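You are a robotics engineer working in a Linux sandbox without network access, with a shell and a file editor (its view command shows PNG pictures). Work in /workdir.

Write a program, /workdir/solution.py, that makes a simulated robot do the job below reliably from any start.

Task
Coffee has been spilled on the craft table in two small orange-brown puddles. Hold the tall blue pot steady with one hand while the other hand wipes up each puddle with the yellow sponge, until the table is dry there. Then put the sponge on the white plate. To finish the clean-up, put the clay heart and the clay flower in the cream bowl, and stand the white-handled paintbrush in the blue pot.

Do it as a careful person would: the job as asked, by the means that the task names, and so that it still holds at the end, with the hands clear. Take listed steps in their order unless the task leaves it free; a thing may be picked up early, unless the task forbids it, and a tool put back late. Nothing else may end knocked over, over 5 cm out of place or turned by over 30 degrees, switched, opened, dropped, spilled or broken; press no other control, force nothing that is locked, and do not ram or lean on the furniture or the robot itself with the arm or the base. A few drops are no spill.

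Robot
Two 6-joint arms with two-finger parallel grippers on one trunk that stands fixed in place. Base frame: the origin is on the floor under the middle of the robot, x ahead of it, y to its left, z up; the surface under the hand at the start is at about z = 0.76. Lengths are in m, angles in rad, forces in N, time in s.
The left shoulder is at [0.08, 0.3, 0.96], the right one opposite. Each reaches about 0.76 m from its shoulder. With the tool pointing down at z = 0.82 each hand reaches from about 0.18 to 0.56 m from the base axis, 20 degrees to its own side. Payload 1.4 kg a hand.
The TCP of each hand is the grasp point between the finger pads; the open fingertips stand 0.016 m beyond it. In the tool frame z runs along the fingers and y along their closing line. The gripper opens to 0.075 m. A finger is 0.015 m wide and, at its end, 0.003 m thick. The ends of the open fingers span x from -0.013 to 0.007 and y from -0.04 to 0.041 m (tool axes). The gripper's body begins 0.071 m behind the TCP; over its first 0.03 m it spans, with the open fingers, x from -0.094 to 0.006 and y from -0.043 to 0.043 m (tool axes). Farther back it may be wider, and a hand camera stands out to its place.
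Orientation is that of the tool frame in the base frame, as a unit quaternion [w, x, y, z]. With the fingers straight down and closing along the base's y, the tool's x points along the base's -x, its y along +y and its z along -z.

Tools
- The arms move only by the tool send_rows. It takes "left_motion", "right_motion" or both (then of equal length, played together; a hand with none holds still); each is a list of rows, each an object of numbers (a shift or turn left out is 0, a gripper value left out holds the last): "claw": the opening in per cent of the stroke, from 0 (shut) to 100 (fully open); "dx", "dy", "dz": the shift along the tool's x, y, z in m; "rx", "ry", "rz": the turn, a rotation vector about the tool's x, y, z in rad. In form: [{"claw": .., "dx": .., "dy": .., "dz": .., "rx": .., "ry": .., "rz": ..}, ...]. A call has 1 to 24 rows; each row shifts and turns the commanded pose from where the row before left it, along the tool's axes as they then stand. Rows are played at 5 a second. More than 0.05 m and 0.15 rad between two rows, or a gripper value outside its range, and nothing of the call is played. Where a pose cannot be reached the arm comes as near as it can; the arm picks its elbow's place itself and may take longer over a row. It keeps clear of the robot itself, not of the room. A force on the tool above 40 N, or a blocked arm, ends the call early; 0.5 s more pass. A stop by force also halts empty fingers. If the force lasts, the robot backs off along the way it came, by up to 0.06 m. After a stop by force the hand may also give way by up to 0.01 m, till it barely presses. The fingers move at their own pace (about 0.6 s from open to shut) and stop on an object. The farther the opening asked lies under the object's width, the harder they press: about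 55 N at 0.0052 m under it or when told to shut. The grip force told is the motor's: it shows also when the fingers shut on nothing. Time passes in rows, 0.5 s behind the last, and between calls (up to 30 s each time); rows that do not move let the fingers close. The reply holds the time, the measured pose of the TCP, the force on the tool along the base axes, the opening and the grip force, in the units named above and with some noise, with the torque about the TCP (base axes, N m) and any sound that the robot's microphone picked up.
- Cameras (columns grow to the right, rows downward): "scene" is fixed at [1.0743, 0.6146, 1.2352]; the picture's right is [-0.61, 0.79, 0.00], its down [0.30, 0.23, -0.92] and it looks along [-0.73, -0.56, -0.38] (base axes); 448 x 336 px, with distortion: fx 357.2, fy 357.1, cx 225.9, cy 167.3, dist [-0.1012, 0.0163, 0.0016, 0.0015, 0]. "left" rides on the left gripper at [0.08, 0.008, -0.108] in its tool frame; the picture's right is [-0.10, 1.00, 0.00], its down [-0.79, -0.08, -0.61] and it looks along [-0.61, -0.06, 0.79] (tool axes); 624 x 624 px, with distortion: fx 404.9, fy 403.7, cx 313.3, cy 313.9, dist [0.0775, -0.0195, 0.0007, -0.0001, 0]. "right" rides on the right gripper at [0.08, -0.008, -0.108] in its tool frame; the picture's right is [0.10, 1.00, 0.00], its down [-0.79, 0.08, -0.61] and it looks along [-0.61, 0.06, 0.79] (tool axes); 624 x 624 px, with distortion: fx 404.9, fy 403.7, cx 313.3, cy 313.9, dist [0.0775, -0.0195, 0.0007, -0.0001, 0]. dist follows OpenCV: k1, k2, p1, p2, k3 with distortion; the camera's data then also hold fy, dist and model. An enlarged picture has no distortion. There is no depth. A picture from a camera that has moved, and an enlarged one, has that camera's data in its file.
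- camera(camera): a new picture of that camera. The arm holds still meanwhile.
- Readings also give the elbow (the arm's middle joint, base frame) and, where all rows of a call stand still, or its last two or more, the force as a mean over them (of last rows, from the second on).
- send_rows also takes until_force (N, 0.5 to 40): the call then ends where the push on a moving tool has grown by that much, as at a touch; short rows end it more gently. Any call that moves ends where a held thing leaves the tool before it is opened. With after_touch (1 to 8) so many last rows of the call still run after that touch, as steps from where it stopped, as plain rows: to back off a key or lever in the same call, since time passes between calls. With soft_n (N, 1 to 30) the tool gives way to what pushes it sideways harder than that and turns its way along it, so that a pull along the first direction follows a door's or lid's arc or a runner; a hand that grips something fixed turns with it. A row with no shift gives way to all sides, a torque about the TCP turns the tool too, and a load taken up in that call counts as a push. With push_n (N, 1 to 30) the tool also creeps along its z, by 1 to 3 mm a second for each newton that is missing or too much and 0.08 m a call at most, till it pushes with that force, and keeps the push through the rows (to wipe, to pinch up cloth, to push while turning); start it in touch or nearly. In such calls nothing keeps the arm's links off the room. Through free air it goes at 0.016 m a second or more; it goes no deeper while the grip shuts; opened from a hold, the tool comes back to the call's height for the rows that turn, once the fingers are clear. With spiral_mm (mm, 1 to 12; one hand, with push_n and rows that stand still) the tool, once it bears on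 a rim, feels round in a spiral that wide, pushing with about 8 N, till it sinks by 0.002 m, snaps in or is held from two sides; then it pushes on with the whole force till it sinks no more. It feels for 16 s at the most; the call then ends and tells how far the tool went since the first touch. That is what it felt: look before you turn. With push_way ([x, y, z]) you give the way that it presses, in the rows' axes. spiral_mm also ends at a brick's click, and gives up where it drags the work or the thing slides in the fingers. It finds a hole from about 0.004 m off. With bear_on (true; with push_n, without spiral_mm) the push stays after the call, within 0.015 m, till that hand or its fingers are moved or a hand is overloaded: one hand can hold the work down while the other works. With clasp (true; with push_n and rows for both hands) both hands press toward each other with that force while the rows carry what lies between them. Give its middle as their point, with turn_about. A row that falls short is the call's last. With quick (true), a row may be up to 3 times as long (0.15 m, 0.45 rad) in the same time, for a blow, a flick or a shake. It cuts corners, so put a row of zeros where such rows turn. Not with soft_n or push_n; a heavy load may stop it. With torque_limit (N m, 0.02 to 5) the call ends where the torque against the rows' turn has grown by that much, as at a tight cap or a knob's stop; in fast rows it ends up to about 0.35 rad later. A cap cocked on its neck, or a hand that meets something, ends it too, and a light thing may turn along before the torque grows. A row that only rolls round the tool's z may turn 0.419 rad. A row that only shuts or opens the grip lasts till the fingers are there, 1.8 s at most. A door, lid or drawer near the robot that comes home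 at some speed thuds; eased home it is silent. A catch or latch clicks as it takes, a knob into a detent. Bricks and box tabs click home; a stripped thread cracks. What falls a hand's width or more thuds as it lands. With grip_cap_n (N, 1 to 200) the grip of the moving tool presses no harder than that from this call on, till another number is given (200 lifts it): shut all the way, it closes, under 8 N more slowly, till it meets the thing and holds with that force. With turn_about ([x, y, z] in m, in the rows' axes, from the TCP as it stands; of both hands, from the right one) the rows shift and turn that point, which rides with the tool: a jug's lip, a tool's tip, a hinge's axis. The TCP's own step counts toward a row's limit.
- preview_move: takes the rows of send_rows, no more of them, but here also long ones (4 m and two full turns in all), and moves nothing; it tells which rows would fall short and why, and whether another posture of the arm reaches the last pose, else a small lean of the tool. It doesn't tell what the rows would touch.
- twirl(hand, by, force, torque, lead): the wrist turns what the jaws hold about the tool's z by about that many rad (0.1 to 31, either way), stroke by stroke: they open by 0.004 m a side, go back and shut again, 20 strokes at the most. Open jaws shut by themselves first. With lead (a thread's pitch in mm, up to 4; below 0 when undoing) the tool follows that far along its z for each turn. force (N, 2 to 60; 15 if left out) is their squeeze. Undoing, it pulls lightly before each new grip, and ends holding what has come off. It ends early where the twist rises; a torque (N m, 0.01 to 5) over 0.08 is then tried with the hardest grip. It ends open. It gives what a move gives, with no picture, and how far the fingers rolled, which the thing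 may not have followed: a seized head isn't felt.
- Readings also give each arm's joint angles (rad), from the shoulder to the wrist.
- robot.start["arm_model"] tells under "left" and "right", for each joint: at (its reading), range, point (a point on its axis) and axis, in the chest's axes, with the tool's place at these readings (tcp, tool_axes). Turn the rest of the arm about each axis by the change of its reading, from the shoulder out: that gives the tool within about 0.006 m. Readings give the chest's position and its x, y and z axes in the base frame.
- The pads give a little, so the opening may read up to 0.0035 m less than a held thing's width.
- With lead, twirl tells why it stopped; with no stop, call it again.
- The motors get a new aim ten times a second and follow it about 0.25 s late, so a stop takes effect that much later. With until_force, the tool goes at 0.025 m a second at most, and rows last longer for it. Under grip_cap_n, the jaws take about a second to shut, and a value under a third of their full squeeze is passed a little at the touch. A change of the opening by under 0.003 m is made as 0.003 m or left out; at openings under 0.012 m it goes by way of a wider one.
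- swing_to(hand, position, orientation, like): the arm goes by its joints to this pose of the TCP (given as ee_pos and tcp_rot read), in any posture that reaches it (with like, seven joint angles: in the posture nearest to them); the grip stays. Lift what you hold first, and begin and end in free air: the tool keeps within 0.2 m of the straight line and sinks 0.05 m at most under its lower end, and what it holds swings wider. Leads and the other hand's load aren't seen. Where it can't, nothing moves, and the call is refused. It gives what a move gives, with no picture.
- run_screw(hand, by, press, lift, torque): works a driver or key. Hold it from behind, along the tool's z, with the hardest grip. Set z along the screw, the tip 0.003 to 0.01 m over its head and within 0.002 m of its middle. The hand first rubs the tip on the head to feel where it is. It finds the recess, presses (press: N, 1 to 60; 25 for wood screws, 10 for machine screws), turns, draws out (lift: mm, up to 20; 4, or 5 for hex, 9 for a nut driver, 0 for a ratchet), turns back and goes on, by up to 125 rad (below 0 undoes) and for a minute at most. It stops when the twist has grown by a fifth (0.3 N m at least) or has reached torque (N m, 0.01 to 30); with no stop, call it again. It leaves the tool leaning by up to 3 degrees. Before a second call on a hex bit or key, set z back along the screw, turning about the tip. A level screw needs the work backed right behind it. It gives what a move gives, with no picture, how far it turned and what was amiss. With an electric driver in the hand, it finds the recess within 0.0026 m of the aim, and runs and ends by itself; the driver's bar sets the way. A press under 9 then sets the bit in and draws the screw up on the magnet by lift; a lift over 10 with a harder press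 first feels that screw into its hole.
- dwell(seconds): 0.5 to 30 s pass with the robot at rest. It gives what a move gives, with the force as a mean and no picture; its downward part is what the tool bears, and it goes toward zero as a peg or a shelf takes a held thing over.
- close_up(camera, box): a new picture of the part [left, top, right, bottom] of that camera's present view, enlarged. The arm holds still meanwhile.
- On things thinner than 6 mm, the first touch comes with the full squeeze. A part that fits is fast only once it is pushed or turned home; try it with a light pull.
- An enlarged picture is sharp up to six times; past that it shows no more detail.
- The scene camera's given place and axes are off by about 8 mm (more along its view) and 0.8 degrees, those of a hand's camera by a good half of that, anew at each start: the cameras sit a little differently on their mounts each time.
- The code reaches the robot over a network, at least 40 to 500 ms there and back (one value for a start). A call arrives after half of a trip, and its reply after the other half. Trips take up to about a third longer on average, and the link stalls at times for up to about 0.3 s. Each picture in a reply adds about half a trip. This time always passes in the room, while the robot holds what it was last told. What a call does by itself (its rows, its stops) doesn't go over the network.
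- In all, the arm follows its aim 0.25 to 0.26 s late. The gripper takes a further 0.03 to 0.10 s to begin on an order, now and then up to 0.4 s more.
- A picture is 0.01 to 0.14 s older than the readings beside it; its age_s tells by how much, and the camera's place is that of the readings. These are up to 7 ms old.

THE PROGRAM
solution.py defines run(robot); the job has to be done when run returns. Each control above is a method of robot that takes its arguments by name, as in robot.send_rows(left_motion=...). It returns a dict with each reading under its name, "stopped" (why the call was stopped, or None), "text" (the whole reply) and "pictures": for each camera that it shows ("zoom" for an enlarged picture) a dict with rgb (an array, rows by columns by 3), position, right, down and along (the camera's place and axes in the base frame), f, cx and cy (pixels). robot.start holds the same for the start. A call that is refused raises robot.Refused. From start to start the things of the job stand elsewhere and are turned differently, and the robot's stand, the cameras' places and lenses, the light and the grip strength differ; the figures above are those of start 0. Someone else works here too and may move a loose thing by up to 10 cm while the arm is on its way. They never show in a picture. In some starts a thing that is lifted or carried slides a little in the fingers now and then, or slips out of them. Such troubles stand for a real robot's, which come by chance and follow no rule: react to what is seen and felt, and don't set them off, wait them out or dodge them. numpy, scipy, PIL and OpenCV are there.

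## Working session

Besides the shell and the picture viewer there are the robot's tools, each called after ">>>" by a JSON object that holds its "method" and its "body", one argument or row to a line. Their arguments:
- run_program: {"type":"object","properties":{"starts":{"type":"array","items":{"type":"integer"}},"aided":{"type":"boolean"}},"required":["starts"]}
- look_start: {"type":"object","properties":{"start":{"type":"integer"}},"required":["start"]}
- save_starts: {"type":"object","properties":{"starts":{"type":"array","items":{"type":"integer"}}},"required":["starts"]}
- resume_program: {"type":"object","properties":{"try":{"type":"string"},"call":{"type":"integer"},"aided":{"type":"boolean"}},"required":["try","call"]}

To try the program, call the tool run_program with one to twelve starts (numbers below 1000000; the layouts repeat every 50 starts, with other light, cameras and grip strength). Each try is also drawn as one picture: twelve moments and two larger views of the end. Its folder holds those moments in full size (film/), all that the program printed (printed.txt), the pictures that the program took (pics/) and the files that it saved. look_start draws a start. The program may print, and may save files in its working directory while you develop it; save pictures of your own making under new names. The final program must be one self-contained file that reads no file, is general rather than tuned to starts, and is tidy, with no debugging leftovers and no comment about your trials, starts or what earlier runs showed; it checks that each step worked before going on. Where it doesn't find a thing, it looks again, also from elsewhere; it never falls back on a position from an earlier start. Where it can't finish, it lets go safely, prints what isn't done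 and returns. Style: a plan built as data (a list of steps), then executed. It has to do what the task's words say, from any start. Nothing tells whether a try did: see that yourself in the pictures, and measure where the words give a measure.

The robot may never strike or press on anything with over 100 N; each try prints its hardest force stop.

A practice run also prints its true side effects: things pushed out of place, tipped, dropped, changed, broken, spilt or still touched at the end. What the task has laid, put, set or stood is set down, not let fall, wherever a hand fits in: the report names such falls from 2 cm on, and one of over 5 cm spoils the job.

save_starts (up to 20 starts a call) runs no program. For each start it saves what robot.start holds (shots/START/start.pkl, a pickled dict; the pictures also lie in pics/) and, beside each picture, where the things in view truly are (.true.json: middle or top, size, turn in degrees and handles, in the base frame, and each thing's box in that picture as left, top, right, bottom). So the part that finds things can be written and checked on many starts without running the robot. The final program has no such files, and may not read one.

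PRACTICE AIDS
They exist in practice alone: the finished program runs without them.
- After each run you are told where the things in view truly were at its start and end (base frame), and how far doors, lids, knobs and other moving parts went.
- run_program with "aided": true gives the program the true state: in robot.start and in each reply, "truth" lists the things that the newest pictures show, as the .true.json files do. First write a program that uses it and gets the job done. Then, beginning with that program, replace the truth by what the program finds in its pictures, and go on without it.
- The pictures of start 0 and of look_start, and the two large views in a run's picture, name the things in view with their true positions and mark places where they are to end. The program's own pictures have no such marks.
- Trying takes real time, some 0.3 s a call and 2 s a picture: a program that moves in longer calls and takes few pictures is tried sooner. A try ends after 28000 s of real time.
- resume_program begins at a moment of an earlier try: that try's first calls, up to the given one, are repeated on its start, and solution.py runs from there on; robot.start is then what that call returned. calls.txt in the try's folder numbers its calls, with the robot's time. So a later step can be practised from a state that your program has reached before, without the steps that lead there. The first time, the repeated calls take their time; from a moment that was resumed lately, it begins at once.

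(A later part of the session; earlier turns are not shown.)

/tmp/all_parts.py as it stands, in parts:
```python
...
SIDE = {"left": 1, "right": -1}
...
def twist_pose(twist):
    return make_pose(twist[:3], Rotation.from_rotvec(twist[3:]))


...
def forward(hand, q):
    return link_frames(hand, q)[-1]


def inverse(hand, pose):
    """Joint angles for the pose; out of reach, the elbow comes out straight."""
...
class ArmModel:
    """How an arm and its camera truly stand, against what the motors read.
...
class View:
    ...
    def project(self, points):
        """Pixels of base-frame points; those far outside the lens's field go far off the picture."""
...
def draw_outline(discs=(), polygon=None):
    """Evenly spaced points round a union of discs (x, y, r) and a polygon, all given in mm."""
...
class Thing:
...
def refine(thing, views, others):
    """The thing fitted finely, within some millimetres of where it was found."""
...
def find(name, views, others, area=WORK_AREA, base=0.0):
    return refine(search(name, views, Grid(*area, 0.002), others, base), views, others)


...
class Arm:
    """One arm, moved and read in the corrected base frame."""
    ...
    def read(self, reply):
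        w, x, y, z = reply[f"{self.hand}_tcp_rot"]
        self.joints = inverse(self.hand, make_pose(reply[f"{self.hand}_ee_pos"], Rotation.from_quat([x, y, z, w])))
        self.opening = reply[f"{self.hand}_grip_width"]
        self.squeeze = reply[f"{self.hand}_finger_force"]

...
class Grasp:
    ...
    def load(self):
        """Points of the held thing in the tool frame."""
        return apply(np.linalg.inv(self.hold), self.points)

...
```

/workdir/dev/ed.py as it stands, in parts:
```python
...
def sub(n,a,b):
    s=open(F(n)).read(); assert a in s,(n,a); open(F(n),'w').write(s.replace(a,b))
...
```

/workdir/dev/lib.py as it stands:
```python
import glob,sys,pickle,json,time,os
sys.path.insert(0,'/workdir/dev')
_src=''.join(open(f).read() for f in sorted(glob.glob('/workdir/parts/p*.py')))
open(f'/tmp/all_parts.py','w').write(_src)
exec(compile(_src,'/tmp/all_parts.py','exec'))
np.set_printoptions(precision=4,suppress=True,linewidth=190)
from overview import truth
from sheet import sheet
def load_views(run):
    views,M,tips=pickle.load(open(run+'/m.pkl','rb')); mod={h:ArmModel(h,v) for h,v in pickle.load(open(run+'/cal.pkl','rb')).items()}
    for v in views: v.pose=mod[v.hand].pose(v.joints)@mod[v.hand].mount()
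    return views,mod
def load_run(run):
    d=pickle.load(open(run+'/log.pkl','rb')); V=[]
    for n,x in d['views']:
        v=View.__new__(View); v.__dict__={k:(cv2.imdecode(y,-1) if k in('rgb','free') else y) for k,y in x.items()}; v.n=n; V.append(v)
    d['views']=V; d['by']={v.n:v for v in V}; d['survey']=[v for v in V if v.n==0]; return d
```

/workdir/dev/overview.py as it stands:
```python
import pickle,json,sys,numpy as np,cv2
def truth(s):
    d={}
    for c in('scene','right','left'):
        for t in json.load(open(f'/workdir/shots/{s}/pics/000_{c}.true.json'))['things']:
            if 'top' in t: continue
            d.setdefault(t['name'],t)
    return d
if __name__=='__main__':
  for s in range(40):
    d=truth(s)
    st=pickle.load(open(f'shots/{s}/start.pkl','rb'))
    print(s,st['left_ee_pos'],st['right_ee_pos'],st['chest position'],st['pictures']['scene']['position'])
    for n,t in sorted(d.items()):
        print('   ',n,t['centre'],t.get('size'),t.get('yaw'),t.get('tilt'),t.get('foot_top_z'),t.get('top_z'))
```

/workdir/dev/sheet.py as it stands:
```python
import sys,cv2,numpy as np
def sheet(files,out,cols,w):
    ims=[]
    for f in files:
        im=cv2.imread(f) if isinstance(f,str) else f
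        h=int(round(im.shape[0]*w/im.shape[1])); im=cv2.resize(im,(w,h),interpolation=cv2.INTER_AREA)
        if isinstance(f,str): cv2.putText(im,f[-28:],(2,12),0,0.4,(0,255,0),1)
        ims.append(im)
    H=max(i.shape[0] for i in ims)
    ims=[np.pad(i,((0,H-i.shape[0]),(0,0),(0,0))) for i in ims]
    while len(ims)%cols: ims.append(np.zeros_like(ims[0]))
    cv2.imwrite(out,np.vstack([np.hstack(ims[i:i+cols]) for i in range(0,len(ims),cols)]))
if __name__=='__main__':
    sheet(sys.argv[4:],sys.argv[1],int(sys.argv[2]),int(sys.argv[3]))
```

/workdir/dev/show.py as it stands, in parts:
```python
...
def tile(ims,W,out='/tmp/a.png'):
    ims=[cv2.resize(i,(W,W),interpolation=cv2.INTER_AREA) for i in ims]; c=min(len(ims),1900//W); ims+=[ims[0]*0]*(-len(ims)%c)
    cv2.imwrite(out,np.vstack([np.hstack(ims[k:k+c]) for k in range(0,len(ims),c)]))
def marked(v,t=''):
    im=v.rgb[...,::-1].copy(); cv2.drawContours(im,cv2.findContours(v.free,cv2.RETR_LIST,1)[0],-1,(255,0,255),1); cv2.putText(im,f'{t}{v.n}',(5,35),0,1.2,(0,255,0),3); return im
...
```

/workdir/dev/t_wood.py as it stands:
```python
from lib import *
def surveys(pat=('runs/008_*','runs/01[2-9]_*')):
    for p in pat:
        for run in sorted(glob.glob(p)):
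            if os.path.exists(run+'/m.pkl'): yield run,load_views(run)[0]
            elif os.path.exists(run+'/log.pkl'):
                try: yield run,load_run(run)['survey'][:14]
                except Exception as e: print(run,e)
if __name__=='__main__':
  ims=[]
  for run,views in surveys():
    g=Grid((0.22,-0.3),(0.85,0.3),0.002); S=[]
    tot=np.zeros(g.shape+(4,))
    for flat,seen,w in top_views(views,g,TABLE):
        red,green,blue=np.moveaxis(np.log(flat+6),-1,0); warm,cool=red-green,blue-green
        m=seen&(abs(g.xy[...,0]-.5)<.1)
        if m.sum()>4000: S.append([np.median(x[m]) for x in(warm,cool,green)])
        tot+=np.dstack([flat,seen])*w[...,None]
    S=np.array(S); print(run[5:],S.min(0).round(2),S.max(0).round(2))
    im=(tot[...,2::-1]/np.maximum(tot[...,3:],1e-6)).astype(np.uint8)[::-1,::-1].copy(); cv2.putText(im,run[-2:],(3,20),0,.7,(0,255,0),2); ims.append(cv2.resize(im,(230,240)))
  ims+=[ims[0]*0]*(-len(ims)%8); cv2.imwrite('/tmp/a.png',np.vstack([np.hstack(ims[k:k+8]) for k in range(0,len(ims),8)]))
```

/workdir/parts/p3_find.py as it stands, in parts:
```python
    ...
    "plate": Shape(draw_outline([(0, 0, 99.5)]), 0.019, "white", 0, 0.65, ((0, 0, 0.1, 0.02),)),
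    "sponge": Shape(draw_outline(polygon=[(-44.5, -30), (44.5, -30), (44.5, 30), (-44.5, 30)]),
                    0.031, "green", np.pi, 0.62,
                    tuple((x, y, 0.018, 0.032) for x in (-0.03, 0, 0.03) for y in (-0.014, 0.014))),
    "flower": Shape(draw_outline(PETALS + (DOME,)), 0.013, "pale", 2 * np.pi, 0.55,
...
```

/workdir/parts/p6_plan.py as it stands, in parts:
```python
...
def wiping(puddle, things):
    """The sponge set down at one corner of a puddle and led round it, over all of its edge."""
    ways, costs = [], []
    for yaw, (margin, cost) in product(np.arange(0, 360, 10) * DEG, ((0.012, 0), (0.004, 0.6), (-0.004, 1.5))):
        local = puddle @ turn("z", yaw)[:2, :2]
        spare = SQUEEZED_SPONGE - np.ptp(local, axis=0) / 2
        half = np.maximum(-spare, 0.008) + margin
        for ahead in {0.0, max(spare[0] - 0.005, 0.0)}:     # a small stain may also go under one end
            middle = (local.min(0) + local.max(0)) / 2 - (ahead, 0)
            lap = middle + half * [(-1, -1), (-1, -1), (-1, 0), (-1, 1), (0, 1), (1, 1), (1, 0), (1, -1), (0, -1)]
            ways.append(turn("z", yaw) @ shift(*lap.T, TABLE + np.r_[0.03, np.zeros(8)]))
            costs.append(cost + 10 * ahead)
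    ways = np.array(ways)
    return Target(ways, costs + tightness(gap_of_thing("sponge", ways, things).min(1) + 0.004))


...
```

```bash
cd /workdir && sed -n 20,198p parts/p1_kin.py; cat dev/trace.py
```

```text
from scipy.spatial.transform import Rotation

# --------------------------------------------------------------------------- poses

TABLE = 0.76
SIDE = {"left": 1, "right": -1}
DEG = np.pi / 180
MIRROR = np.diag([1, -1, 1, 1])


def turn(axis, angle):
    """Rotation about the axis 'x', 'y' or 'z'; an array of angles gives an array of poses."""
    angle = np.asarray(angle, float)
    i, j = {"x": (1, 2), "y": (2, 0), "z": (0, 1)}[axis]
    pose = np.tile(np.eye(4), angle.shape + (1, 1))
    pose[..., i, i] = pose[..., j, j] = np.cos(angle)
    pose[..., j, i] = np.sin(angle)
    pose[..., i, j] = -np.sin(angle)
    return pose


def shift(x=0.0, y=0.0, z=0.0):
    way = np.stack(np.broadcast_arrays(x, y, z), -1)
    pose = np.tile(np.eye(4), way.shape[:-1] + (1, 1))
    pose[..., :3, 3] = way
    return pose


def make_pose(position, rotation):
    pose = shift(*position)
    pose[:3, :3] = rotation.as_matrix()
    return pose


def twist_pose(twist):
    return make_pose(twist[:3], Rotation.from_rotvec(twist[3:]))


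def twist_between(a, b):
    """Shift and rotation vector that lead from pose a to pose b, in a's axes."""
    step = np.linalg.inv(a) @ b
    return np.r_[step[:3, 3], Rotation.from_matrix(step[:3, :3]).as_rotvec()]


def apply(pose, points):
    return points @ np.swapaxes(pose[..., :3, :3], -1, -2) + pose[..., None, :3, 3]


def at_height(xy, z):
    xy = np.asarray(xy, float)
    return np.concatenate([xy, np.broadcast_to(z, xy.shape[:-1])[..., None]], -1)


def heading(angle):
    return np.stack([np.cos(angle), np.sin(angle)], -1)


def ring(xy, radius, z):
    return at_height(xy + radius * heading(np.linspace(0, 2 * np.pi, 16, endpoint=False)), z)


def disc(xy, radius, z):
    return np.vstack([ring(xy, radius, z), ring(xy, radius / 2, z)[::2]])


def norm(vectors):
    return np.linalg.norm(vectors, axis=-1)


def wrap(angle, period=2 * np.pi):
    return (angle + period / 2) % period - period / 2


def every(*choices):
    """All combinations of the choices, as one array for each of them."""
    return np.array(list(product(*choices)), float).T


def tool_pose(position, yaw, tilt, bank=0.0, roll=0.0):
    """Fingers down and then swung forward by tilt, where forward is the heading yaw."""
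    place = shift(*np.moveaxis(np.asarray(position, float), -1, 0))
    return place @ turn("z", yaw) @ turn("x", bank) @ turn("y", np.pi - tilt) @ turn("z", roll)


# ---------------------------------------------------------------------- kinematics
# Joint angles are kept with the right arm's signs for both arms.

SHOULDER = {hand: np.array([0.06, 0.3 * side, 0.96]) for hand, side in SIDE.items()}
SHOULDER_OUT, UPPER_ARM, FOREARM, WRIST_LINK = 0.02, 0.264, (0.245, 0.06), 0.074
WRIST_TO_TOOL = turn("y", np.pi / 2) @ shift(0.044, 0, 0.1663)
STRAIGHT_ELBOW = np.arctan2(FOREARM[1], FOREARM[0])
JOINT_LOW = np.array([-1.5, -1.536, STRAIGHT_ELBOW + 0.4, -1.536, 0.035, -2.059])
JOINT_HIGH = np.array([1.5, 2.059, 3.054, 1.536, 3.106, 2.059])


def link_frames(hand, q):
    """Frames at the elbow, the wrist's pitch joint, the wrist's centre and the tool."""
    q = np.moveaxis(q, -1, 0)
    elbow = (shift(*SHOULDER[hand]) @ turn("z", q[0]) @ shift(SHOULDER_OUT)
             @ turn("y", q[1]) @ shift(z=UPPER_ARM) @ turn("y", q[2] - np.pi / 2))
    pitch = elbow @ shift(FOREARM[0], 0, FOREARM[1])
    wrist = pitch @ turn("y", q[3]) @ shift(WRIST_LINK)
    tool = wrist @ turn("z", np.pi / 2 - q[4]) @ turn("x", q[5]) @ WRIST_TO_TOOL
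    return elbow, pitch, wrist, tool


def forward(hand, q):
    return link_frames(hand, q)[-1]


def inverse(hand, pose):
    """Joint angles for the pose; out of reach, the elbow comes out straight."""
    wrist = pose @ np.linalg.inv(WRIST_TO_TOOL)
    x, y, z = np.moveaxis(wrist[..., :3, 3] - SHOULDER[hand], -1, 0)
    base = np.arctan2(y, x)
    m = turn("z", -base) @ wrist
    pitch = np.arctan2(-m[..., 2, 0], m[..., 0, 0])
    out = np.hypot(x, y) - SHOULDER_OUT - WRIST_LINK * np.cos(pitch)
    up = z + WRIST_LINK * np.sin(pitch)
    fore = np.hypot(*FOREARM)
    cos = np.clip((out**2 + up**2 - UPPER_ARM**2 - fore**2) / (2 * UPPER_ARM * fore), -1, 1)
    bend = np.arccos(cos)
    shoulder = np.arctan2(out, up) - np.arctan2(fore * np.sin(bend), UPPER_ARM + fore * cos)
    elbow = bend + STRAIGHT_ELBOW
    return np.stack([base, shoulder, elbow, pitch - shoulder - elbow + np.pi / 2,
                     np.arccos(np.clip(m[..., 1, 0], -1, 1)),
                     np.arctan2(-m[..., 1, 2], m[..., 1, 1])], -1)


def azimuth(hand, point):
    return np.arctan2(point[1] - SHOULDER[hand][1], point[0] - SHOULDER[hand][0])


def joint_room(q):
    """Angle left to the nearest joint limit."""
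    return np.minimum(q - JOINT_LOW, JOINT_HIGH - q).min(-1)


class ArmModel:
    """How an arm and its camera truly stand, against what the motors read.

    The values are six joint offsets, four sags under the arm's weight, the camera's
    shift and turn on its mount, and a shift of the whole arm.
    """
    EXPECTED = np.r_[np.zeros(6), 0.019, 0.012, 0.008, 0.01, np.zeros(9)]
    SPREAD = np.r_[[0.003] * 3, [0.05] * 3, 0.005, 0.005, 0.002, 0.003,
                   [0.006] * 3, [0.007] * 3, [0.03] * 3]

    def __init__(self, hand, values=EXPECTED):
        self.hand, self.values = hand, values.copy()

    def joint_error(self, q):
        fore = q[..., 1] + q[..., 2] - np.pi / 2
        wrist = np.cos(fore + q[..., 3]) * np.sin(q[..., 4])
        elbow = 0.25 * np.cos(fore - STRAIGHT_ELBOW) + 0.085 * wrist
        loads = np.stack([0.4 * np.sin(q[..., 1]) + elbow, elbow, wrist,
                          np.cos(q[..., 4]) * np.sin(fore + q[..., 3])], -1)
        error = np.zeros_like(q) + self.values[:6]
        error[..., 1:5] += loads * self.values[6:10]
        return error

    def pose(self, q):
        """The true tool pose at these readings."""
        return shift(*self.values[16:]) @ forward(self.hand, q + self.joint_error(q))

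    def joints(self, pose):
        """The readings at which the tool truly has this pose."""
        q = inverse(self.hand, shift(*-self.values[16:]) @ pose)
        return q - self.joint_error(q)

    def mount(self):
        """The camera's pose in the tool frame."""
        side = SIDE[self.hand]
        axes = [[-0.0974 * side, 0.9952, 0.0], [-0.7873, -0.077 * side, -0.6117],
                [-0.6088, -0.0596 * side, 0.7911]]
        return make_pose(self.values[10:13] + [0.08, 0.0078 * side, -0.108],
                         Rotation.from_rotvec(self.values[13:16]) * Rotation.from_matrix(axes).inv())




# ---- dev tracing
import pickle as _pickle, time as _time
_N=dict(pot='brush pot',bowl='cereal bowl',plate='side plate',sponge='sponge',flower='clay flower',heart='clay heart',brush='flat paintbrush')
_G={'views':[],'job':None,'r':None}
def _p(*a): print(f"[{_G['r'].n}]",*a)
def _th(t): return f'{t.name}({t.xy[0]:.3f},{t.xy[1]:.3f},{wrap(t.yaw)/DEG:.0f}) s{t.score/max(t.in_view,.01):.2f} v{t.in_view:.2f}'
class _Rec:
    def __init__(s, r):
        s._r=r; s.start=r.start; s.Refused=r.Refused; s.log=[]; s.truth={}; s.n=0; _G['r']=s; s._t(r.start)
    def _t(s, rep):
        job=_G['job']
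        for t in rep.get('truth') or []:
            if not(isinstance(t,dict) and 'centre' in t): continue
            n=next((k for k,v in _N.items() if v==t['name']),None)
            if not n: continue
            c=np.array(t['centre']); old=s.truth.get(n); s.truth[n]=c; arm=job and job.holder(n)
            if arm and n!='pot':
                if arm.hand+'_ee_pos' not in rep: continue
                import copy; arm=copy.copy(arm); arm.read(rep)
                e=apply(np.linalg.inv(arm.pose),c[None])[0]-apply(np.linalg.inv(arm.grasp.hold),np.array([[0,0,SHAPES[n].solids[-1][3]/2]]))[0]
                if norm(e-_G.get(('e',n),1))>.004:
                    _G['e',n]=e; _p('   inhand',n,(e*1e3).round(),'tilt',t.get('tilt'),round(np.degrees(np.arccos((arm.pose@np.linalg.inv(arm.grasp.hold))[2,2]))),'w',arm.opening,'at',c)
            elif old is not None and norm(c-old)>.006: _p('   TRUTH moved',n,old,c,t.get('yaw'),t.get('tilt'))
    def __getattr__(s, name):
        def call(**kw):
            assert s.n<380,'too long'
            rep=getattr(s._r,name)(**kw); s.n+=1; s.log.append((name,kw,{k:v for k,v in rep.items() if k!='pictures'})); s._t(rep)
            return rep
        return call
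def _wrap(name,post):
    f=globals()[name]
    def g(*a,**k):
        r=f(*a,**k); post(r,*a,**k); return r
    globals()[name]=g
def _see(r,*a,**k):
    import sys
    if 'look' in (sys._getframe(3).f_code.co_name,sys._getframe(4).f_code.co_name): return
    o=_G.get('see')
    if not(o and o[0]==_G['r'].n and o[1].name==r.name and norm(o[1].xy-r.xy)<.003): _p('   see',_th(r))
    _G['see']=(_G['r'].n,r)
_wrap('refine',_see)
_wrap('fit_arms',lambda r,v,m,t:_p('cal miss',round(r[1]*1e3,2),'views',len({*m[0],*m[1]}),len(v),list(t)))
_wrap('calibrate',lambda r,*a:_G['views'].extend((0,v) for v in r))
_wrap('wet_points',lambda r,*a:_p('   wet',len(r)))
_wrap('find_puddles',lambda r,v,t,b:_p('puddles',[(len(p),p.mean(0).round(3).tolist()) for p in r],b) or _G.update(puddles=list(r)))
_ji=Job.__init__
def _j(s,r): _ji(s,r); _G['job']=s
Job.__init__=_j
_al=Arm.locate
def _l(s,v):
    import sys
    if sys._getframe(1).f_code.co_name=='look': _G['views'].append((_G['r'].n,v))
    return _al(s,v)
Arm.locate=_l
_wrap('handle_in',lambda r,*a:_p('   brush score',r))
_co=close_on
def close_on(job,arm,g,*a):
    _p('grasp',g.name,arm.hand,f'w{g.width*1e3:.0f} tilt{np.degrees(np.arcsin(-g.hold[2,0])):.0f} c{g.cost:.1f}',g.hold[:2,3]); _co(job,arm,g,*a); _p(f'   held w{arm.opening*1e3:.1f} F{arm.squeeze}')
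_cs=carry_out
def carry_out(job,step): _p('STEP',step.text); return _cs(job,step)
_run=run
def run(robot):
    import sys,io
    np.set_printoptions(precision=3,suppress=True,linewidth=190)
    r=_Rec(robot); real=sys.stdout; sys.stdout=buf=io.StringIO()
    try: _run(r)
    finally:
        sys.stdout=real; open('trace.txt','w').write(buf.getvalue())
        print('\n'.join(l for l in buf.getvalue().split('\n') if l and l[0]!='['))
        _pickle.dump(dict(log=r.log,views=[(n,{k:(cv2.imencode('.png',x)[1] if k in('rgb','free') else x) for k,x in v.__dict__.items()}) for n,v in _G['views']],puddles=_G.get('puddles'),cal={h:a.model.values for h,a in _G['job'].arms.items()}),open('log.pkl','wb')); import resource; print('cpu',round(_time.process_time()),'MB',resource.getrusage(0).ru_maxrss//1000)
_ra=rearrange
def rearrange(job,t,*a): _p('REARRANGE',t.name); _ra(job,t,*a)
_sl=Arm.slide
def _s(s,pose,*a,**k):
    _sl(s,pose,*a,**k)
    if s.grasp: _p('     slide miss',((s.pose-pose)[:3,3]*1e3).round(1))
Arm.slide=_s
_wrap('rod_scores',lambda r,*a:_p('   rod',r.max().round(2),r.argmax()-90,r[87:94].max().round(2)))
```

```bash
cd /workdir && cat > dev/t_lead.py <<'EOF'
import sys; sys.path.insert(0,'dev')
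from lib import *
import re
R=[]
for run in sorted(glob.glob('runs/0*')):
    if run[5:8]<'027' or not os.path.exists(run+'/trace.txt') or not os.path.exists(run+'/log.pkl'): continue
    tr=open(run+'/trace.txt').read()
    d=pickle.load(open(run+'/log.pkl','rb'))
    firsts={}
    for m in re.finditer(r'\[(\d+)\] grasp (\w+) (\w+) w\d+ tilt(-?\d+)',tr):
        ns=[n for n,_ in d['views'] if n>int(m[1])][:2]
        if len(ns)==2: firsts[ns[1]+1]=(m[2],m[3])
    for h in SIDE:
        a=Arm.__new__(Arm); a.hand=h; a.model=ArmModel(h,d['cal'][h]); a.grasp=None
        v=[x for n,x in d['views'] if x['hand']==h][0]; q=v['joints']; aim=forward(h,q)
        for n,(name,kw,rep) in enumerate(d['log'],1):
            if name!='send_rows' or h+'_motion' not in kw: continue
            rows=kw[h+'_motion']; a0=inverse(h,aim)
            for r in rows: aim=aim@twist_pose(np.array([r.get(k,0) for k in("dx","dy","dz","rx","ry","rz")],float))
            a.read(rep)
            if rep['stopped']: break
            if n in firsts and firsts[n][1]==h and len(rows)<=6: R.append((firsts[n][0],h,q,a0,inverse(h,aim),a.joints))
            q=a.joints
pickle.dump(R,open('/tmp/lead.pkl','wb'))
q0,a0,a1,q1=[np.array([r[k] for r in R]) for k in (2,3,4,5)]
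lead,move,lag=(a0-q0)*1e3,(a1-a0)*1e3,(a1-q1)*1e3
print(len(R))
for j in range(6):
    print('joint',j,'lead %.1f±%.1f'%(lead[:,j].mean(),lead[:,j].std()),'move %.1f±%.1f'%(move[:,j].mean(),move[:,j].std()),'lag %.1f±%.1f'%(lag[:,j].mean(),lag[:,j].std()),'err %.1f±%.1f'%((lead-lag)[:,j].mean(),(lead-lag)[:,j].std()),end=' ')
    A=np.c_[np.ones(len(R)),lead[:,j],np.tanh(move[:,j]/8)]; c=np.linalg.lstsq(A,lag[:,j],rcond=None)[0]; print('fit',c.round(2),(A@c-lag[:,j]).std().round(1))
EOF
python dev/t_lead.py
```

```text
386
joint 0 lead 0.4±15.8 move -0.1±5.8 lag 0.3±15.7 err 0.0±1.7 fit [-0.01  0.99 -0.03] 1.7
joint 1 lead 11.2±13.5 move 43.9±17.1 lag 13.7±11.9 err -2.5±6.0 fit [-1.64  0.79  6.56] 5.3
joint 2 lead -5.1±48.7 move 33.4±15.5 lag 2.6±48.0 err -7.7±9.3 fit [13.32  0.97 -5.87] 9.1
joint 3 lead -2.8±24.3 move -75.4±14.8 lag -5.9±24.5 err 3.1±7.9 fit [2.1  0.96 5.33] 7.8
joint 4 lead 0.5±6.5 move 0.5±3.3 lag 0.5±6.2 err 0.1±2.9 fit [-0.13  0.79  3.14] 2.6
joint 5 lead -0.4±7.0 move 1.6±25.6 lag -0.5±5.8 err 0.0±3.5 fit [-0.27  0.67  3.4 ] 2.6
```

```bash
cd /workdir && python - <<'EOF'
import sys; sys.path.insert(0,'dev')
from ed import *
sub(3,'''draw_outline(polygon=[(-44.5, -30), (44.5, -30), (44.5, 30), (-44.5, 30)]),
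                    0.031, "green", np.pi, 0.62,
                    tuple((x, y, 0.018, 0.032)''','''draw_outline(polygon=[(-45, -31.5), (45, -31.5), (45, 31.5), (-45, 31.5)]),
                    0.034, "green", np.pi, 0.62,
                    tuple((x, y, 0.018, 0.034)''')
sub(6,'things).min(1) + 0.004))','things).min(1) + 0.0055))')
EOF
cat dev/ed.py; cat dev/t_survey.py; grep -n '"sponge"\]' parts/*.py
```

```text
import glob
def F(n): return glob.glob(f'/workdir/parts/p{n}_*.py')[0]
def sub(n,a,b):
    s=open(F(n)).read(); assert a in s,(n,a); open(F(n),'w').write(s.replace(a,b))
def span(n,a,b,new):
    "replace from the start of a up to (not including) b; b=None: to the end"
    s=open(F(n)).read(); i=s.index(a); j=s.index(b,i+1) if b else len(s); open(F(n),'w').write(s[:i]+new+s[j:])
from t_wood import *
for run,views in surveys(sys.argv[1:] or ('runs/008_*','runs/01[3-9]_*')):
    things=[]
    for n in SHAPES: things.append(find(n,views,things))
    bare=find_bare_table(views,things); P=find_puddles(views,things,bare)
    grid = Grid((bare[0], WORK_AREA[0][1]), (bare[1], WORK_AREA[1][1]), 0.002)
    coffee, wood, seen = coffee_map(views, grid, things)
    count, labels = cv2.connectedComponents(grow(grow(coffee, -2), 2).astype(np.uint8)); R=[]
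    for patch in (labels == k for k in range(1, count)):
        r = grow(patch, 7) & ~grow(patch, 2) & seen
        if patch.sum()>60: R.append((int(patch.sum()),round(float(wood[r].mean()),2)))
    print(run[5:],' '.join(f'{t.score/SHAPES[t.name].match/t.in_view:.2f}' for t in things),bare.round(3),round(bare[1]-bare[0],3),[len(p) for p in P],R,flush=True)
```

```bash
cd /workdir && sh dev/t.sh runs/034_start217 "put the clay flower" "stand the paint" 2>&1 | head -60; sh dev/t.sh runs/034_start212 "hold the pot" "wipe the" 2>&1 | head -40; cat dev/t.sh
```

```text
== runs/034_start217
sed: can't read /workdir/runs/runs/034_start217/trace.txt: No such file or directory
== runs/034_start212
sed: can't read /workdir/runs/runs/034_start212/trace.txt: No such file or directory
echo "== $1"; sed -n "/STEP $2/,/STEP $3/p" /workdir/runs/$1/trace.txt | grep -v "flower(-\?0.0" | cut -c1-150
```

```bash
cd /workdir && sh dev/t.sh 034_start217 "put the clay flower" "stand the paint" 2>&1 | head -60; sh dev/t.sh 034_start212 "hold the pot" "wipe the" 2>&1 | head -40; grep -n "did not get" runs/034_start212/trace.txt; cat dev/calls.py dev/show.py
```

```text
== 034_start217
[126] STEP put the clay flower in the bowl
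[127] grasp flower right w57 tilt25 c2.3 [0.019 0.019]
put the clay flower in the bowl: the pot is not seen where it was
[133]    see pot(0.439,-0.090,0) s1.10 v1.00
[135]    see flower(0.597,-0.126,169) s0.78 v1.00
[137]    see brush(0.461,-0.296,16) s0.87 v1.00
[138] grasp flower right w57 tilt25 c2.3 [0.019 0.019]
put the clay flower in the bowl: the pot is not seen where it was
[143]    see pot(0.440,-0.090,0) s1.10 v1.00
[145]    see flower(0.597,-0.126,169) s0.78 v1.00
[147]    see brush(0.461,-0.296,16) s0.87 v1.00
[148] grasp flower right w57 tilt25 c2.3 [0.019 0.019]
[151]    see flower(0.596,-0.124,169) s0.72 v1.00
[154]    see flower(0.597,-0.124,169) s0.58 v0.98
[157]    held w58.8 F52.1
[158]    inhand flower [-1.  2.  2.] tilt 2 1 w 0.0588 at [ 0.568 -0.137  0.851]
[161]    see bowl(0.555,-0.464,0) s0.88 v0.62
[163]    see bowl(0.558,-0.464,0) s0.76 v0.53
[165]    see bowl(0.556,-0.463,0) s0.79 v0.55
[166]      slide miss [-0.2 -0.5 -0.8]
[167]      slide miss [ 2.7 -0.4  3.5]
[169]      slide miss [-0.3 -0.5 -2.6]
[170]      slide miss [-1.6 -0.  -1.8]
[171]      slide miss [-1.9  0.8 -1.1]
[175]    see bowl(0.554,-0.462,0) s0.95 v0.91
[175]    see bowl(0.682,-0.532,0) s0.57 v0.71
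[175]    see flower(0.556,-0.465,133) s0.53 v1.00
[175] STEP stand the paintbrush in the pot
== 034_start212
[40] STEP hold the pot steady
[41] grasp pot right w5 tilt-10 c0.0 [-0.034 -0.007]
[44]    see pot(0.391,-0.074,0) s1.12 v0.77
[47]    see pot(0.395,-0.075,0) s1.11 v0.63
hold the pot steady: the fingers did not get round the pot
[54]    see pot(0.396,-0.078,0) s1.11 v1.00
[56]    see flower(0.608,-0.095,-105) s0.81 v1.00
[58]    see brush(0.482,-0.243,18) s0.88 v1.00
[58] grasp pot right w5 tilt30 c0.1 [ 0.005 -0.033]
[60]    see pot(0.400,-0.073,0) s1.09 v1.00
[62]    see pot(0.403,-0.072,0) s1.09 v0.86
[65]    TRUTH moved pot [ 0.391 -0.076  0.808] [ 0.4   -0.072  0.809] 147.0 3
[65]    held w6.3 F41.9
[65] STEP wipe the puddles dry
23:hold the pot steady: the fingers did not get round the pot
# calls.py RUN hand a b
from lib import *
d=load_run('runs/'+sys.argv[1]); h=sys.argv[2]
for k in range(int(sys.argv[3])-1,int(sys.argv[4])):
    n,kw,r=d['log'][k]
    if n=='camera': print(k+1,n,kw); continue
    m=kw.get(h+'_motion')
    class R: start=r
    a=Arm(R,h); a.model=ArmModel(h,d['cal'][h])
    print(k+1,n,(f"claw {m[0]['claw']*.75:.1f}" if 'claw' in m[0] else len(m)) if m else '','w',r[h+'_grip_width'],'F',r[h+'_finger_force'],a.pose[:3,3],'z',a.pose[:3,2].round(2),'f',r[h+'_wrist_force'],(r['stopped'] or '')[:50],[l for l in r['text'].split('\n') if 'sound' in l or 'hear' in l])
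# show.py RUN W n n n ... (call numbers; none = all looks) -> /tmp/a.png
from lib import *
def tile(ims,W,out='/tmp/a.png'):
    ims=[cv2.resize(i,(W,W),interpolation=cv2.INTER_AREA) for i in ims]; c=min(len(ims),1900//W); ims+=[ims[0]*0]*(-len(ims)%c)
    cv2.imwrite(out,np.vstack([np.hstack(ims[k:k+c]) for k in range(0,len(ims),c)]))
def marked(v,t=''):
    im=v.rgb[...,::-1].copy(); cv2.drawContours(im,cv2.findContours(v.free,cv2.RETR_LIST,1)[0],-1,(255,0,255),1); cv2.putText(im,f'{t}{v.n}',(5,35),0,1.2,(0,255,0),3); return im
if __name__=='__main__':
    d=load_run('runs/'+sys.argv[1]); N=list(map(int,sys.argv[3:]))
    tile([marked(v) for v in d['views'] if (v.n in N if N else v.n)],int(sys.argv[2]))
```

```bash
cd /workdir && python dev/calls.py 034_start212 right 44 66; cat > /tmp/q.py <<'EOF'
import sys; sys.path.insert(0,'dev')
from show import *
d=load_run('runs/034_start217'); print([v.n for v in d['views'] if 120<v.n<156]); ims=[]
pot=Thing('pot',np.array([.439,-.09]),0.)
for v in d['views']:
    if v.n in (130,131,140,141,151):
        h=refine(pot,[v],[]); print(v.n,h.xy,h.fit,h.in_view); b=find('pot',[v],[],(pot.xy-.134,pot.xy+.134)); print(b.xy,b.fit,b.in_view)
        im=marked(v)
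        for p in v.project(pot.rim): cv2.circle(im,p.astype(int).tolist(),2,(0,0,255),-1)
        ims.append(im)
d=load_run('runs/034_start212')
ims+=[marked(d['by'][n]) for n in (44,47)]
tile(ims,450)
EOF
python /tmp/q.py
```

```text
44 camera {'camera': 'right'}
45 send_rows 5 w 0.0311 F 0.1 [ 0.3591 -0.0804  0.878 ] z [-0.05  0.16 -0.99] f [-1.1, 0.8, 2.1]  []
46 send_rows 1 w 0.0311 F 0.1 [ 0.358  -0.0818  0.8744] z [-0.07  0.16 -0.98] f [0.5, 0.9, 0.7]  []
47 camera {'camera': 'right'}
48 send_rows 4 w 0.0311 F 0.0 [ 0.3573 -0.0806  0.8489] z [-0.07  0.16 -0.98] f [0.4, 0.3, 1.5]  []
49 send_rows claw 0.0 w 0.014 F 20.2 [ 0.3593 -0.0788  0.8491] z [-0.06  0.17 -0.98] f [-1.3, -0.7, 1.3]  []
50 send_rows claw 31.0 w 0.0311 F 0.2 [ 0.3585 -0.0793  0.8492] z [-0.06  0.17 -0.98] f [-1.2, -1.2, 0.3]  []
51 dwell  w 0.0311 F 0.0 [ 0.3584 -0.0793  0.8492] z [-0.06  0.17 -0.98] f [-1.9, 0.6, 0.2]  []
52 send_rows 9 w 0.0311 F 0.1 [ 0.352  -0.0746  0.9212] z [-0.08  0.15 -0.98] f [0.3, -1.0, -2.0]  []
53 send_rows 7 w 0.0311 F 0.0 [ 0.3767 -0.0882  0.9589] z [ 0.22  0.01 -0.97] f [1.0, 0.2, -1.9]  []
54 camera {'camera': 'right'}
55 send_rows 8 w 0.0311 F 0.0 [ 0.4873 -0.113   0.9869] z [ 0.46  0.16 -0.87] f [-4.8, -0.3, -1.4]  []
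56 camera {'camera': 'right'}
57 send_rows 13 w 0.0311 F 0.1 [ 0.3575 -0.2198  1.0814] z [ 0.24  0.03 -0.97] f [1.5, 1.1, -0.6]  []
58 camera {'camera': 'right'}
59 send_rows 18 w 0.0311 F 0.0 [ 0.3713 -0.1195  0.9335] z [ 0.47  0.15 -0.87] f [2.1, 1.5, 0.9]  []
60 camera {'camera': 'right'}
61 send_rows 6 w 0.0311 F 0.1 [ 0.4034 -0.1068  0.8753] z [ 0.48  0.14 -0.87] f [-4.2, -1.4, 1.9]  []
62 camera {'camera': 'right'}
63 send_rows 4 w 0.0311 F 0.1 [ 0.4107 -0.1032  0.8537] z [ 0.49  0.15 -0.86] f [-1.7, 0.2, 2.2]  []
64 send_rows 1 w 0.0311 F 0.0 [ 0.4059 -0.1063  0.8492] z [ 0.48  0.15 -0.87] f [2.5, 2.0, -0.1]  []
65 send_rows claw 0.0 w 0.0063 F 41.9 [ 0.4064 -0.1069  0.8487] z [ 0.48  0.15 -0.87] f [-0.5, -0.5, 1.1]  []
66 dwell  w 0.0063 F 41.7 [ 0.4064 -0.1069  0.8487] z [ 0.48  0.15 -0.87] f [-0.3, 0.6, 0.7]  []
[126, 131, 133, 135, 137, 141, 143, 145, 147, 151, 154]
131 [ 0.4498 -0.0984] 0.31835649505222646 0.16989225
[ 0.4964 -0.1652] 0.2813473647204173 0.948822
141 [ 0.4484 -0.1008] 0.31298762968185123 0.15264453
[ 0.497 -0.165] 0.2802902336034911 0.9462576
151 [ 0.4494 -0.1008] 0.318369997894072 0.15338697
[ 0.4976 -0.1648] 0.28558182150818545 0.94458556
```

View /tmp/a.png

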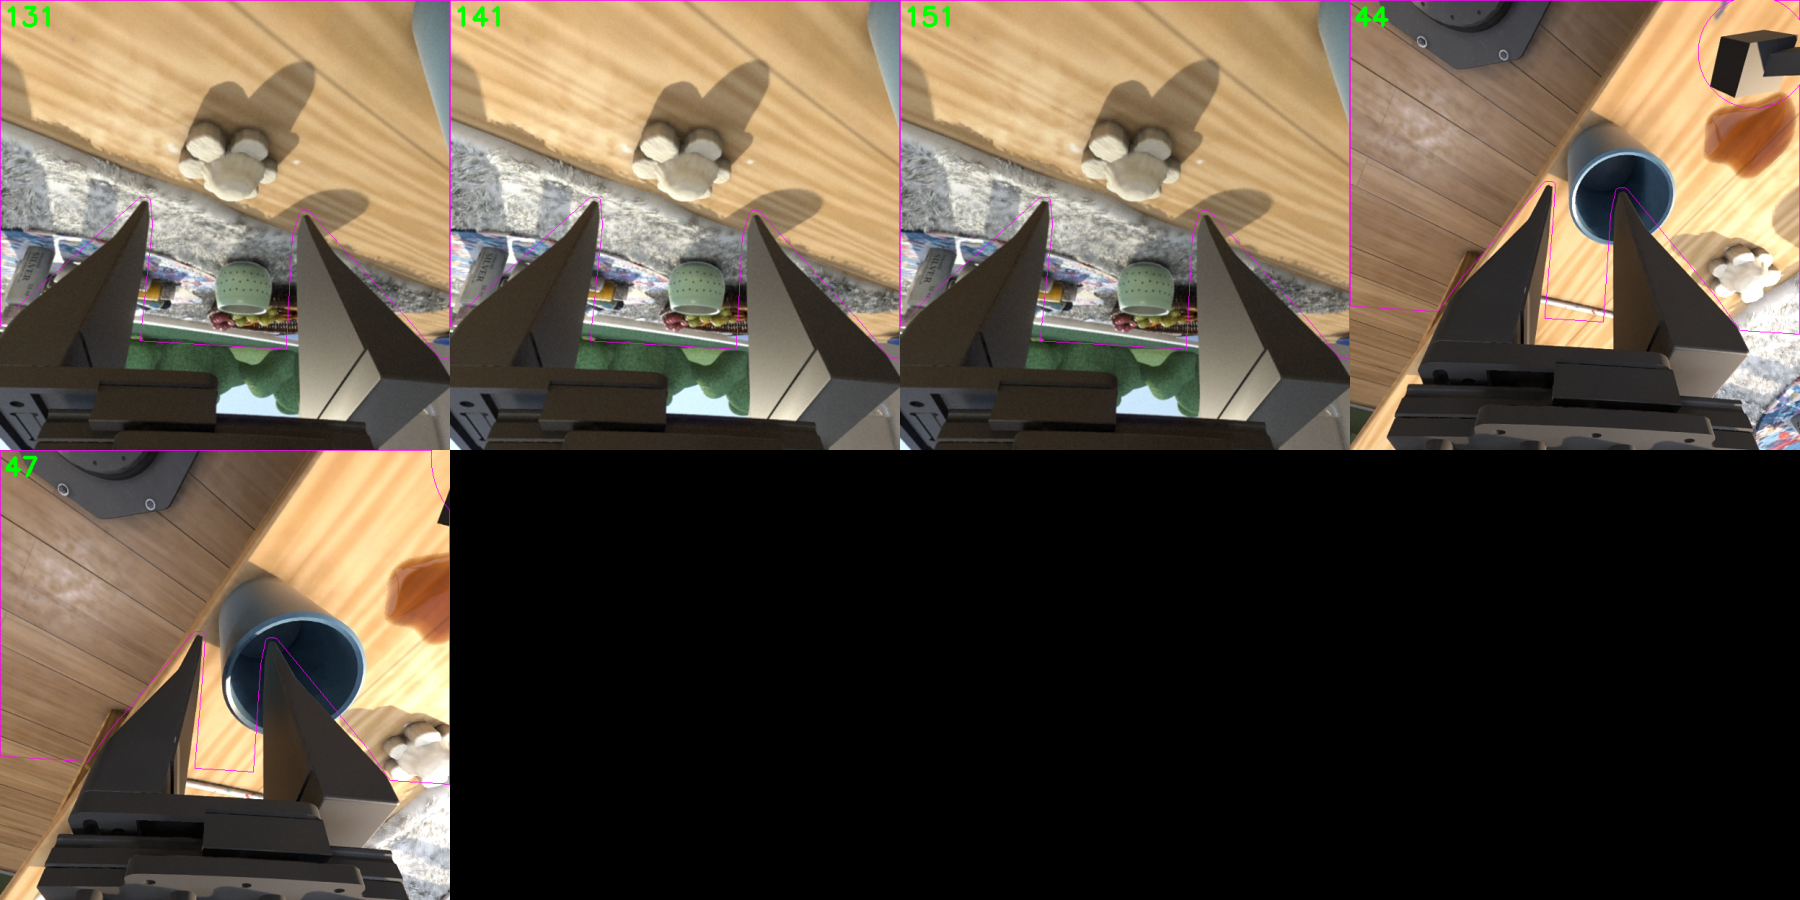

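```bash
cd /workdir && cat dev/t_track.py; cat dev/t_track2.py; ls -la /tmp/*.pkl
```

```text
# false alarms / detections of pot and bowl in all views
import sys; sys.path.insert(0,'dev')
from lib import *
from multiprocessing import Pool
N=dict(pot='brush pot',bowl='cereal bowl')
def one(run):
    d=load_run(run); out=[]; cur={}; T={}
    for n,(name,kw,rep) in enumerate(d['log'],1):
        for t in rep.get('truth') or []:
            if isinstance(t,dict) and 'centre' in t:
                for k,v in N.items():
                    if t['name']==v: cur[k]=np.array(t['centre'][:2])
        T[n]=dict(cur)
    for v in d['views']:
        if not v.n or len(T[v.n])<2: continue
        th={k:Thing(k,p,0.) for k,p in T[v.n].items()}
        for k,t in th.items():
            others=[o for o in th.values() if o is not t]; reach=SHAPES[k].size+.1
            here=refine(t,[v],others); best=find(k,[v],others,(t.xy-reach,t.xy+reach))
            out.append((run[5:],v.n,k,here.in_view,here.fit,best.in_view,best.fit,norm(best.xy-here.xy),norm(here.xy-t.xy)))
    return out
if __name__=='__main__':
    runs=[r for r in sorted(glob.glob('runs/0*')) if r[5:8] in('027','028','029','032') and os.path.exists(r+'/log.pkl')]
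    with Pool(4) as p: R=sum(p.map(one,runs),[])
    pickle.dump(R,open('/tmp/track.pkl','wb')); print(len(runs),len(R))
import pickle,numpy as np,sys
R=pickle.load(open(sys.argv[1],'rb'))
for k in('bowl',):
    r=[x for x in R if x[2]==k]
    for lo,hi in((.15,.3),(.3,.45),(.45,.7),(.7,1.1)):
        f=[x[4] for x in r if lo<x[3]<=hi]; print('  ',lo,hi,len(f),np.percentile(f,[0,1,5,50]).round(2))
    print('   offs',np.percentile([x[8] for x in r if x[3]>.6 and x[4]>.75],[50,90,99,100]).round(4))
    print('   false',sorted([(round(float(x[6]),2),round(float(x[5]),2),x[0],x[1]) for x in r if x[5]>.45 and x[7]>.03])[-8:])
-rw-r--r-- 1 agent agent  32823756 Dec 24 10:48 /tmp/bs2.pkl
-rw-r--r-- 1 agent agent    125580 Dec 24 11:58 /tmp/lead.pkl
-rw-r--r-- 1 agent agent 261775132 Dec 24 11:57 /tmp/sp.pkl
-rw-r--r-- 1 agent agent    413592 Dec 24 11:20 /tmp/track.pkl
-rw-r--r-- 1 agent agent    413592 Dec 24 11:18 /tmp/track0.pkl
```

```bash
cd /workdir && python - <<'EOF'
import pickle,numpy as np
R=pickle.load(open('/tmp/track.pkl','rb'))
for k in('pot','bowl'):
    r=[x for x in R if x[2]==k]; print(k,len(r))
    for lo,hi in((0.02,.1),(.1,.15),(.15,.2),(.2,.25),(.25,.3),(.3,.45),(.45,.7),(.7,1.1)):
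        f=np.array([x[4] for x in r if lo<x[3]<=hi]); print('  ',lo,hi,len(f),(f<.56).sum(),np.percentile(f,[0,1,5,50]).round(2))
EOF
grep -h "see" runs/03[2-4]*/trace.txt | awk '{v=$NF; sub("v","",v); if (v+0>0.1 && v+0<0.3) print $3}' | cut -d'(' -f1 | sort | uniq -c
```

```text
pot 1580
   0.02 0.1 50 39 [-0.09 -0.06  0.    0.27]
   0.1 0.15 28 6 [0.05 0.13 0.36 1.11]
   0.15 0.2 22 1 [0.39 0.48 0.84 1.51]
   0.2 0.25 14 0 [0.89 0.93 1.08 1.43]
   0.25 0.3 13 0 [1.25 1.27 1.32 1.62]
   0.3 0.45 21 0 [0.92 1.   1.3  1.51]
   0.45 0.7 39 0 [1.17 1.17 1.24 1.55]
   0.7 1.1 350 0 [1.08 1.16 1.26 1.5 ]
bowl 1580
   0.02 0.1 58 38 [-0.05  0.01  0.09  0.39]
   0.1 0.15 47 1 [0.43 0.49 0.7  1.04]
   0.15 0.2 25 0 [0.75 0.85 1.16 1.36]
   0.2 0.25 30 0 [1.08 1.1  1.14 1.27]
   0.25 0.3 25 0 [0.97 1.03 1.21 1.35]
   0.3 0.45 68 0 [0.92 0.95 1.05 1.38]
   0.45 0.7 223 0 [0.93 0.97 1.08 1.35]
   0.7 1.1 159 0 [0.99 1.12 1.18 1.41]
     18 bowl
      3 brush
      2 flower
     71 plate
      2 pot
      2 sponge
```

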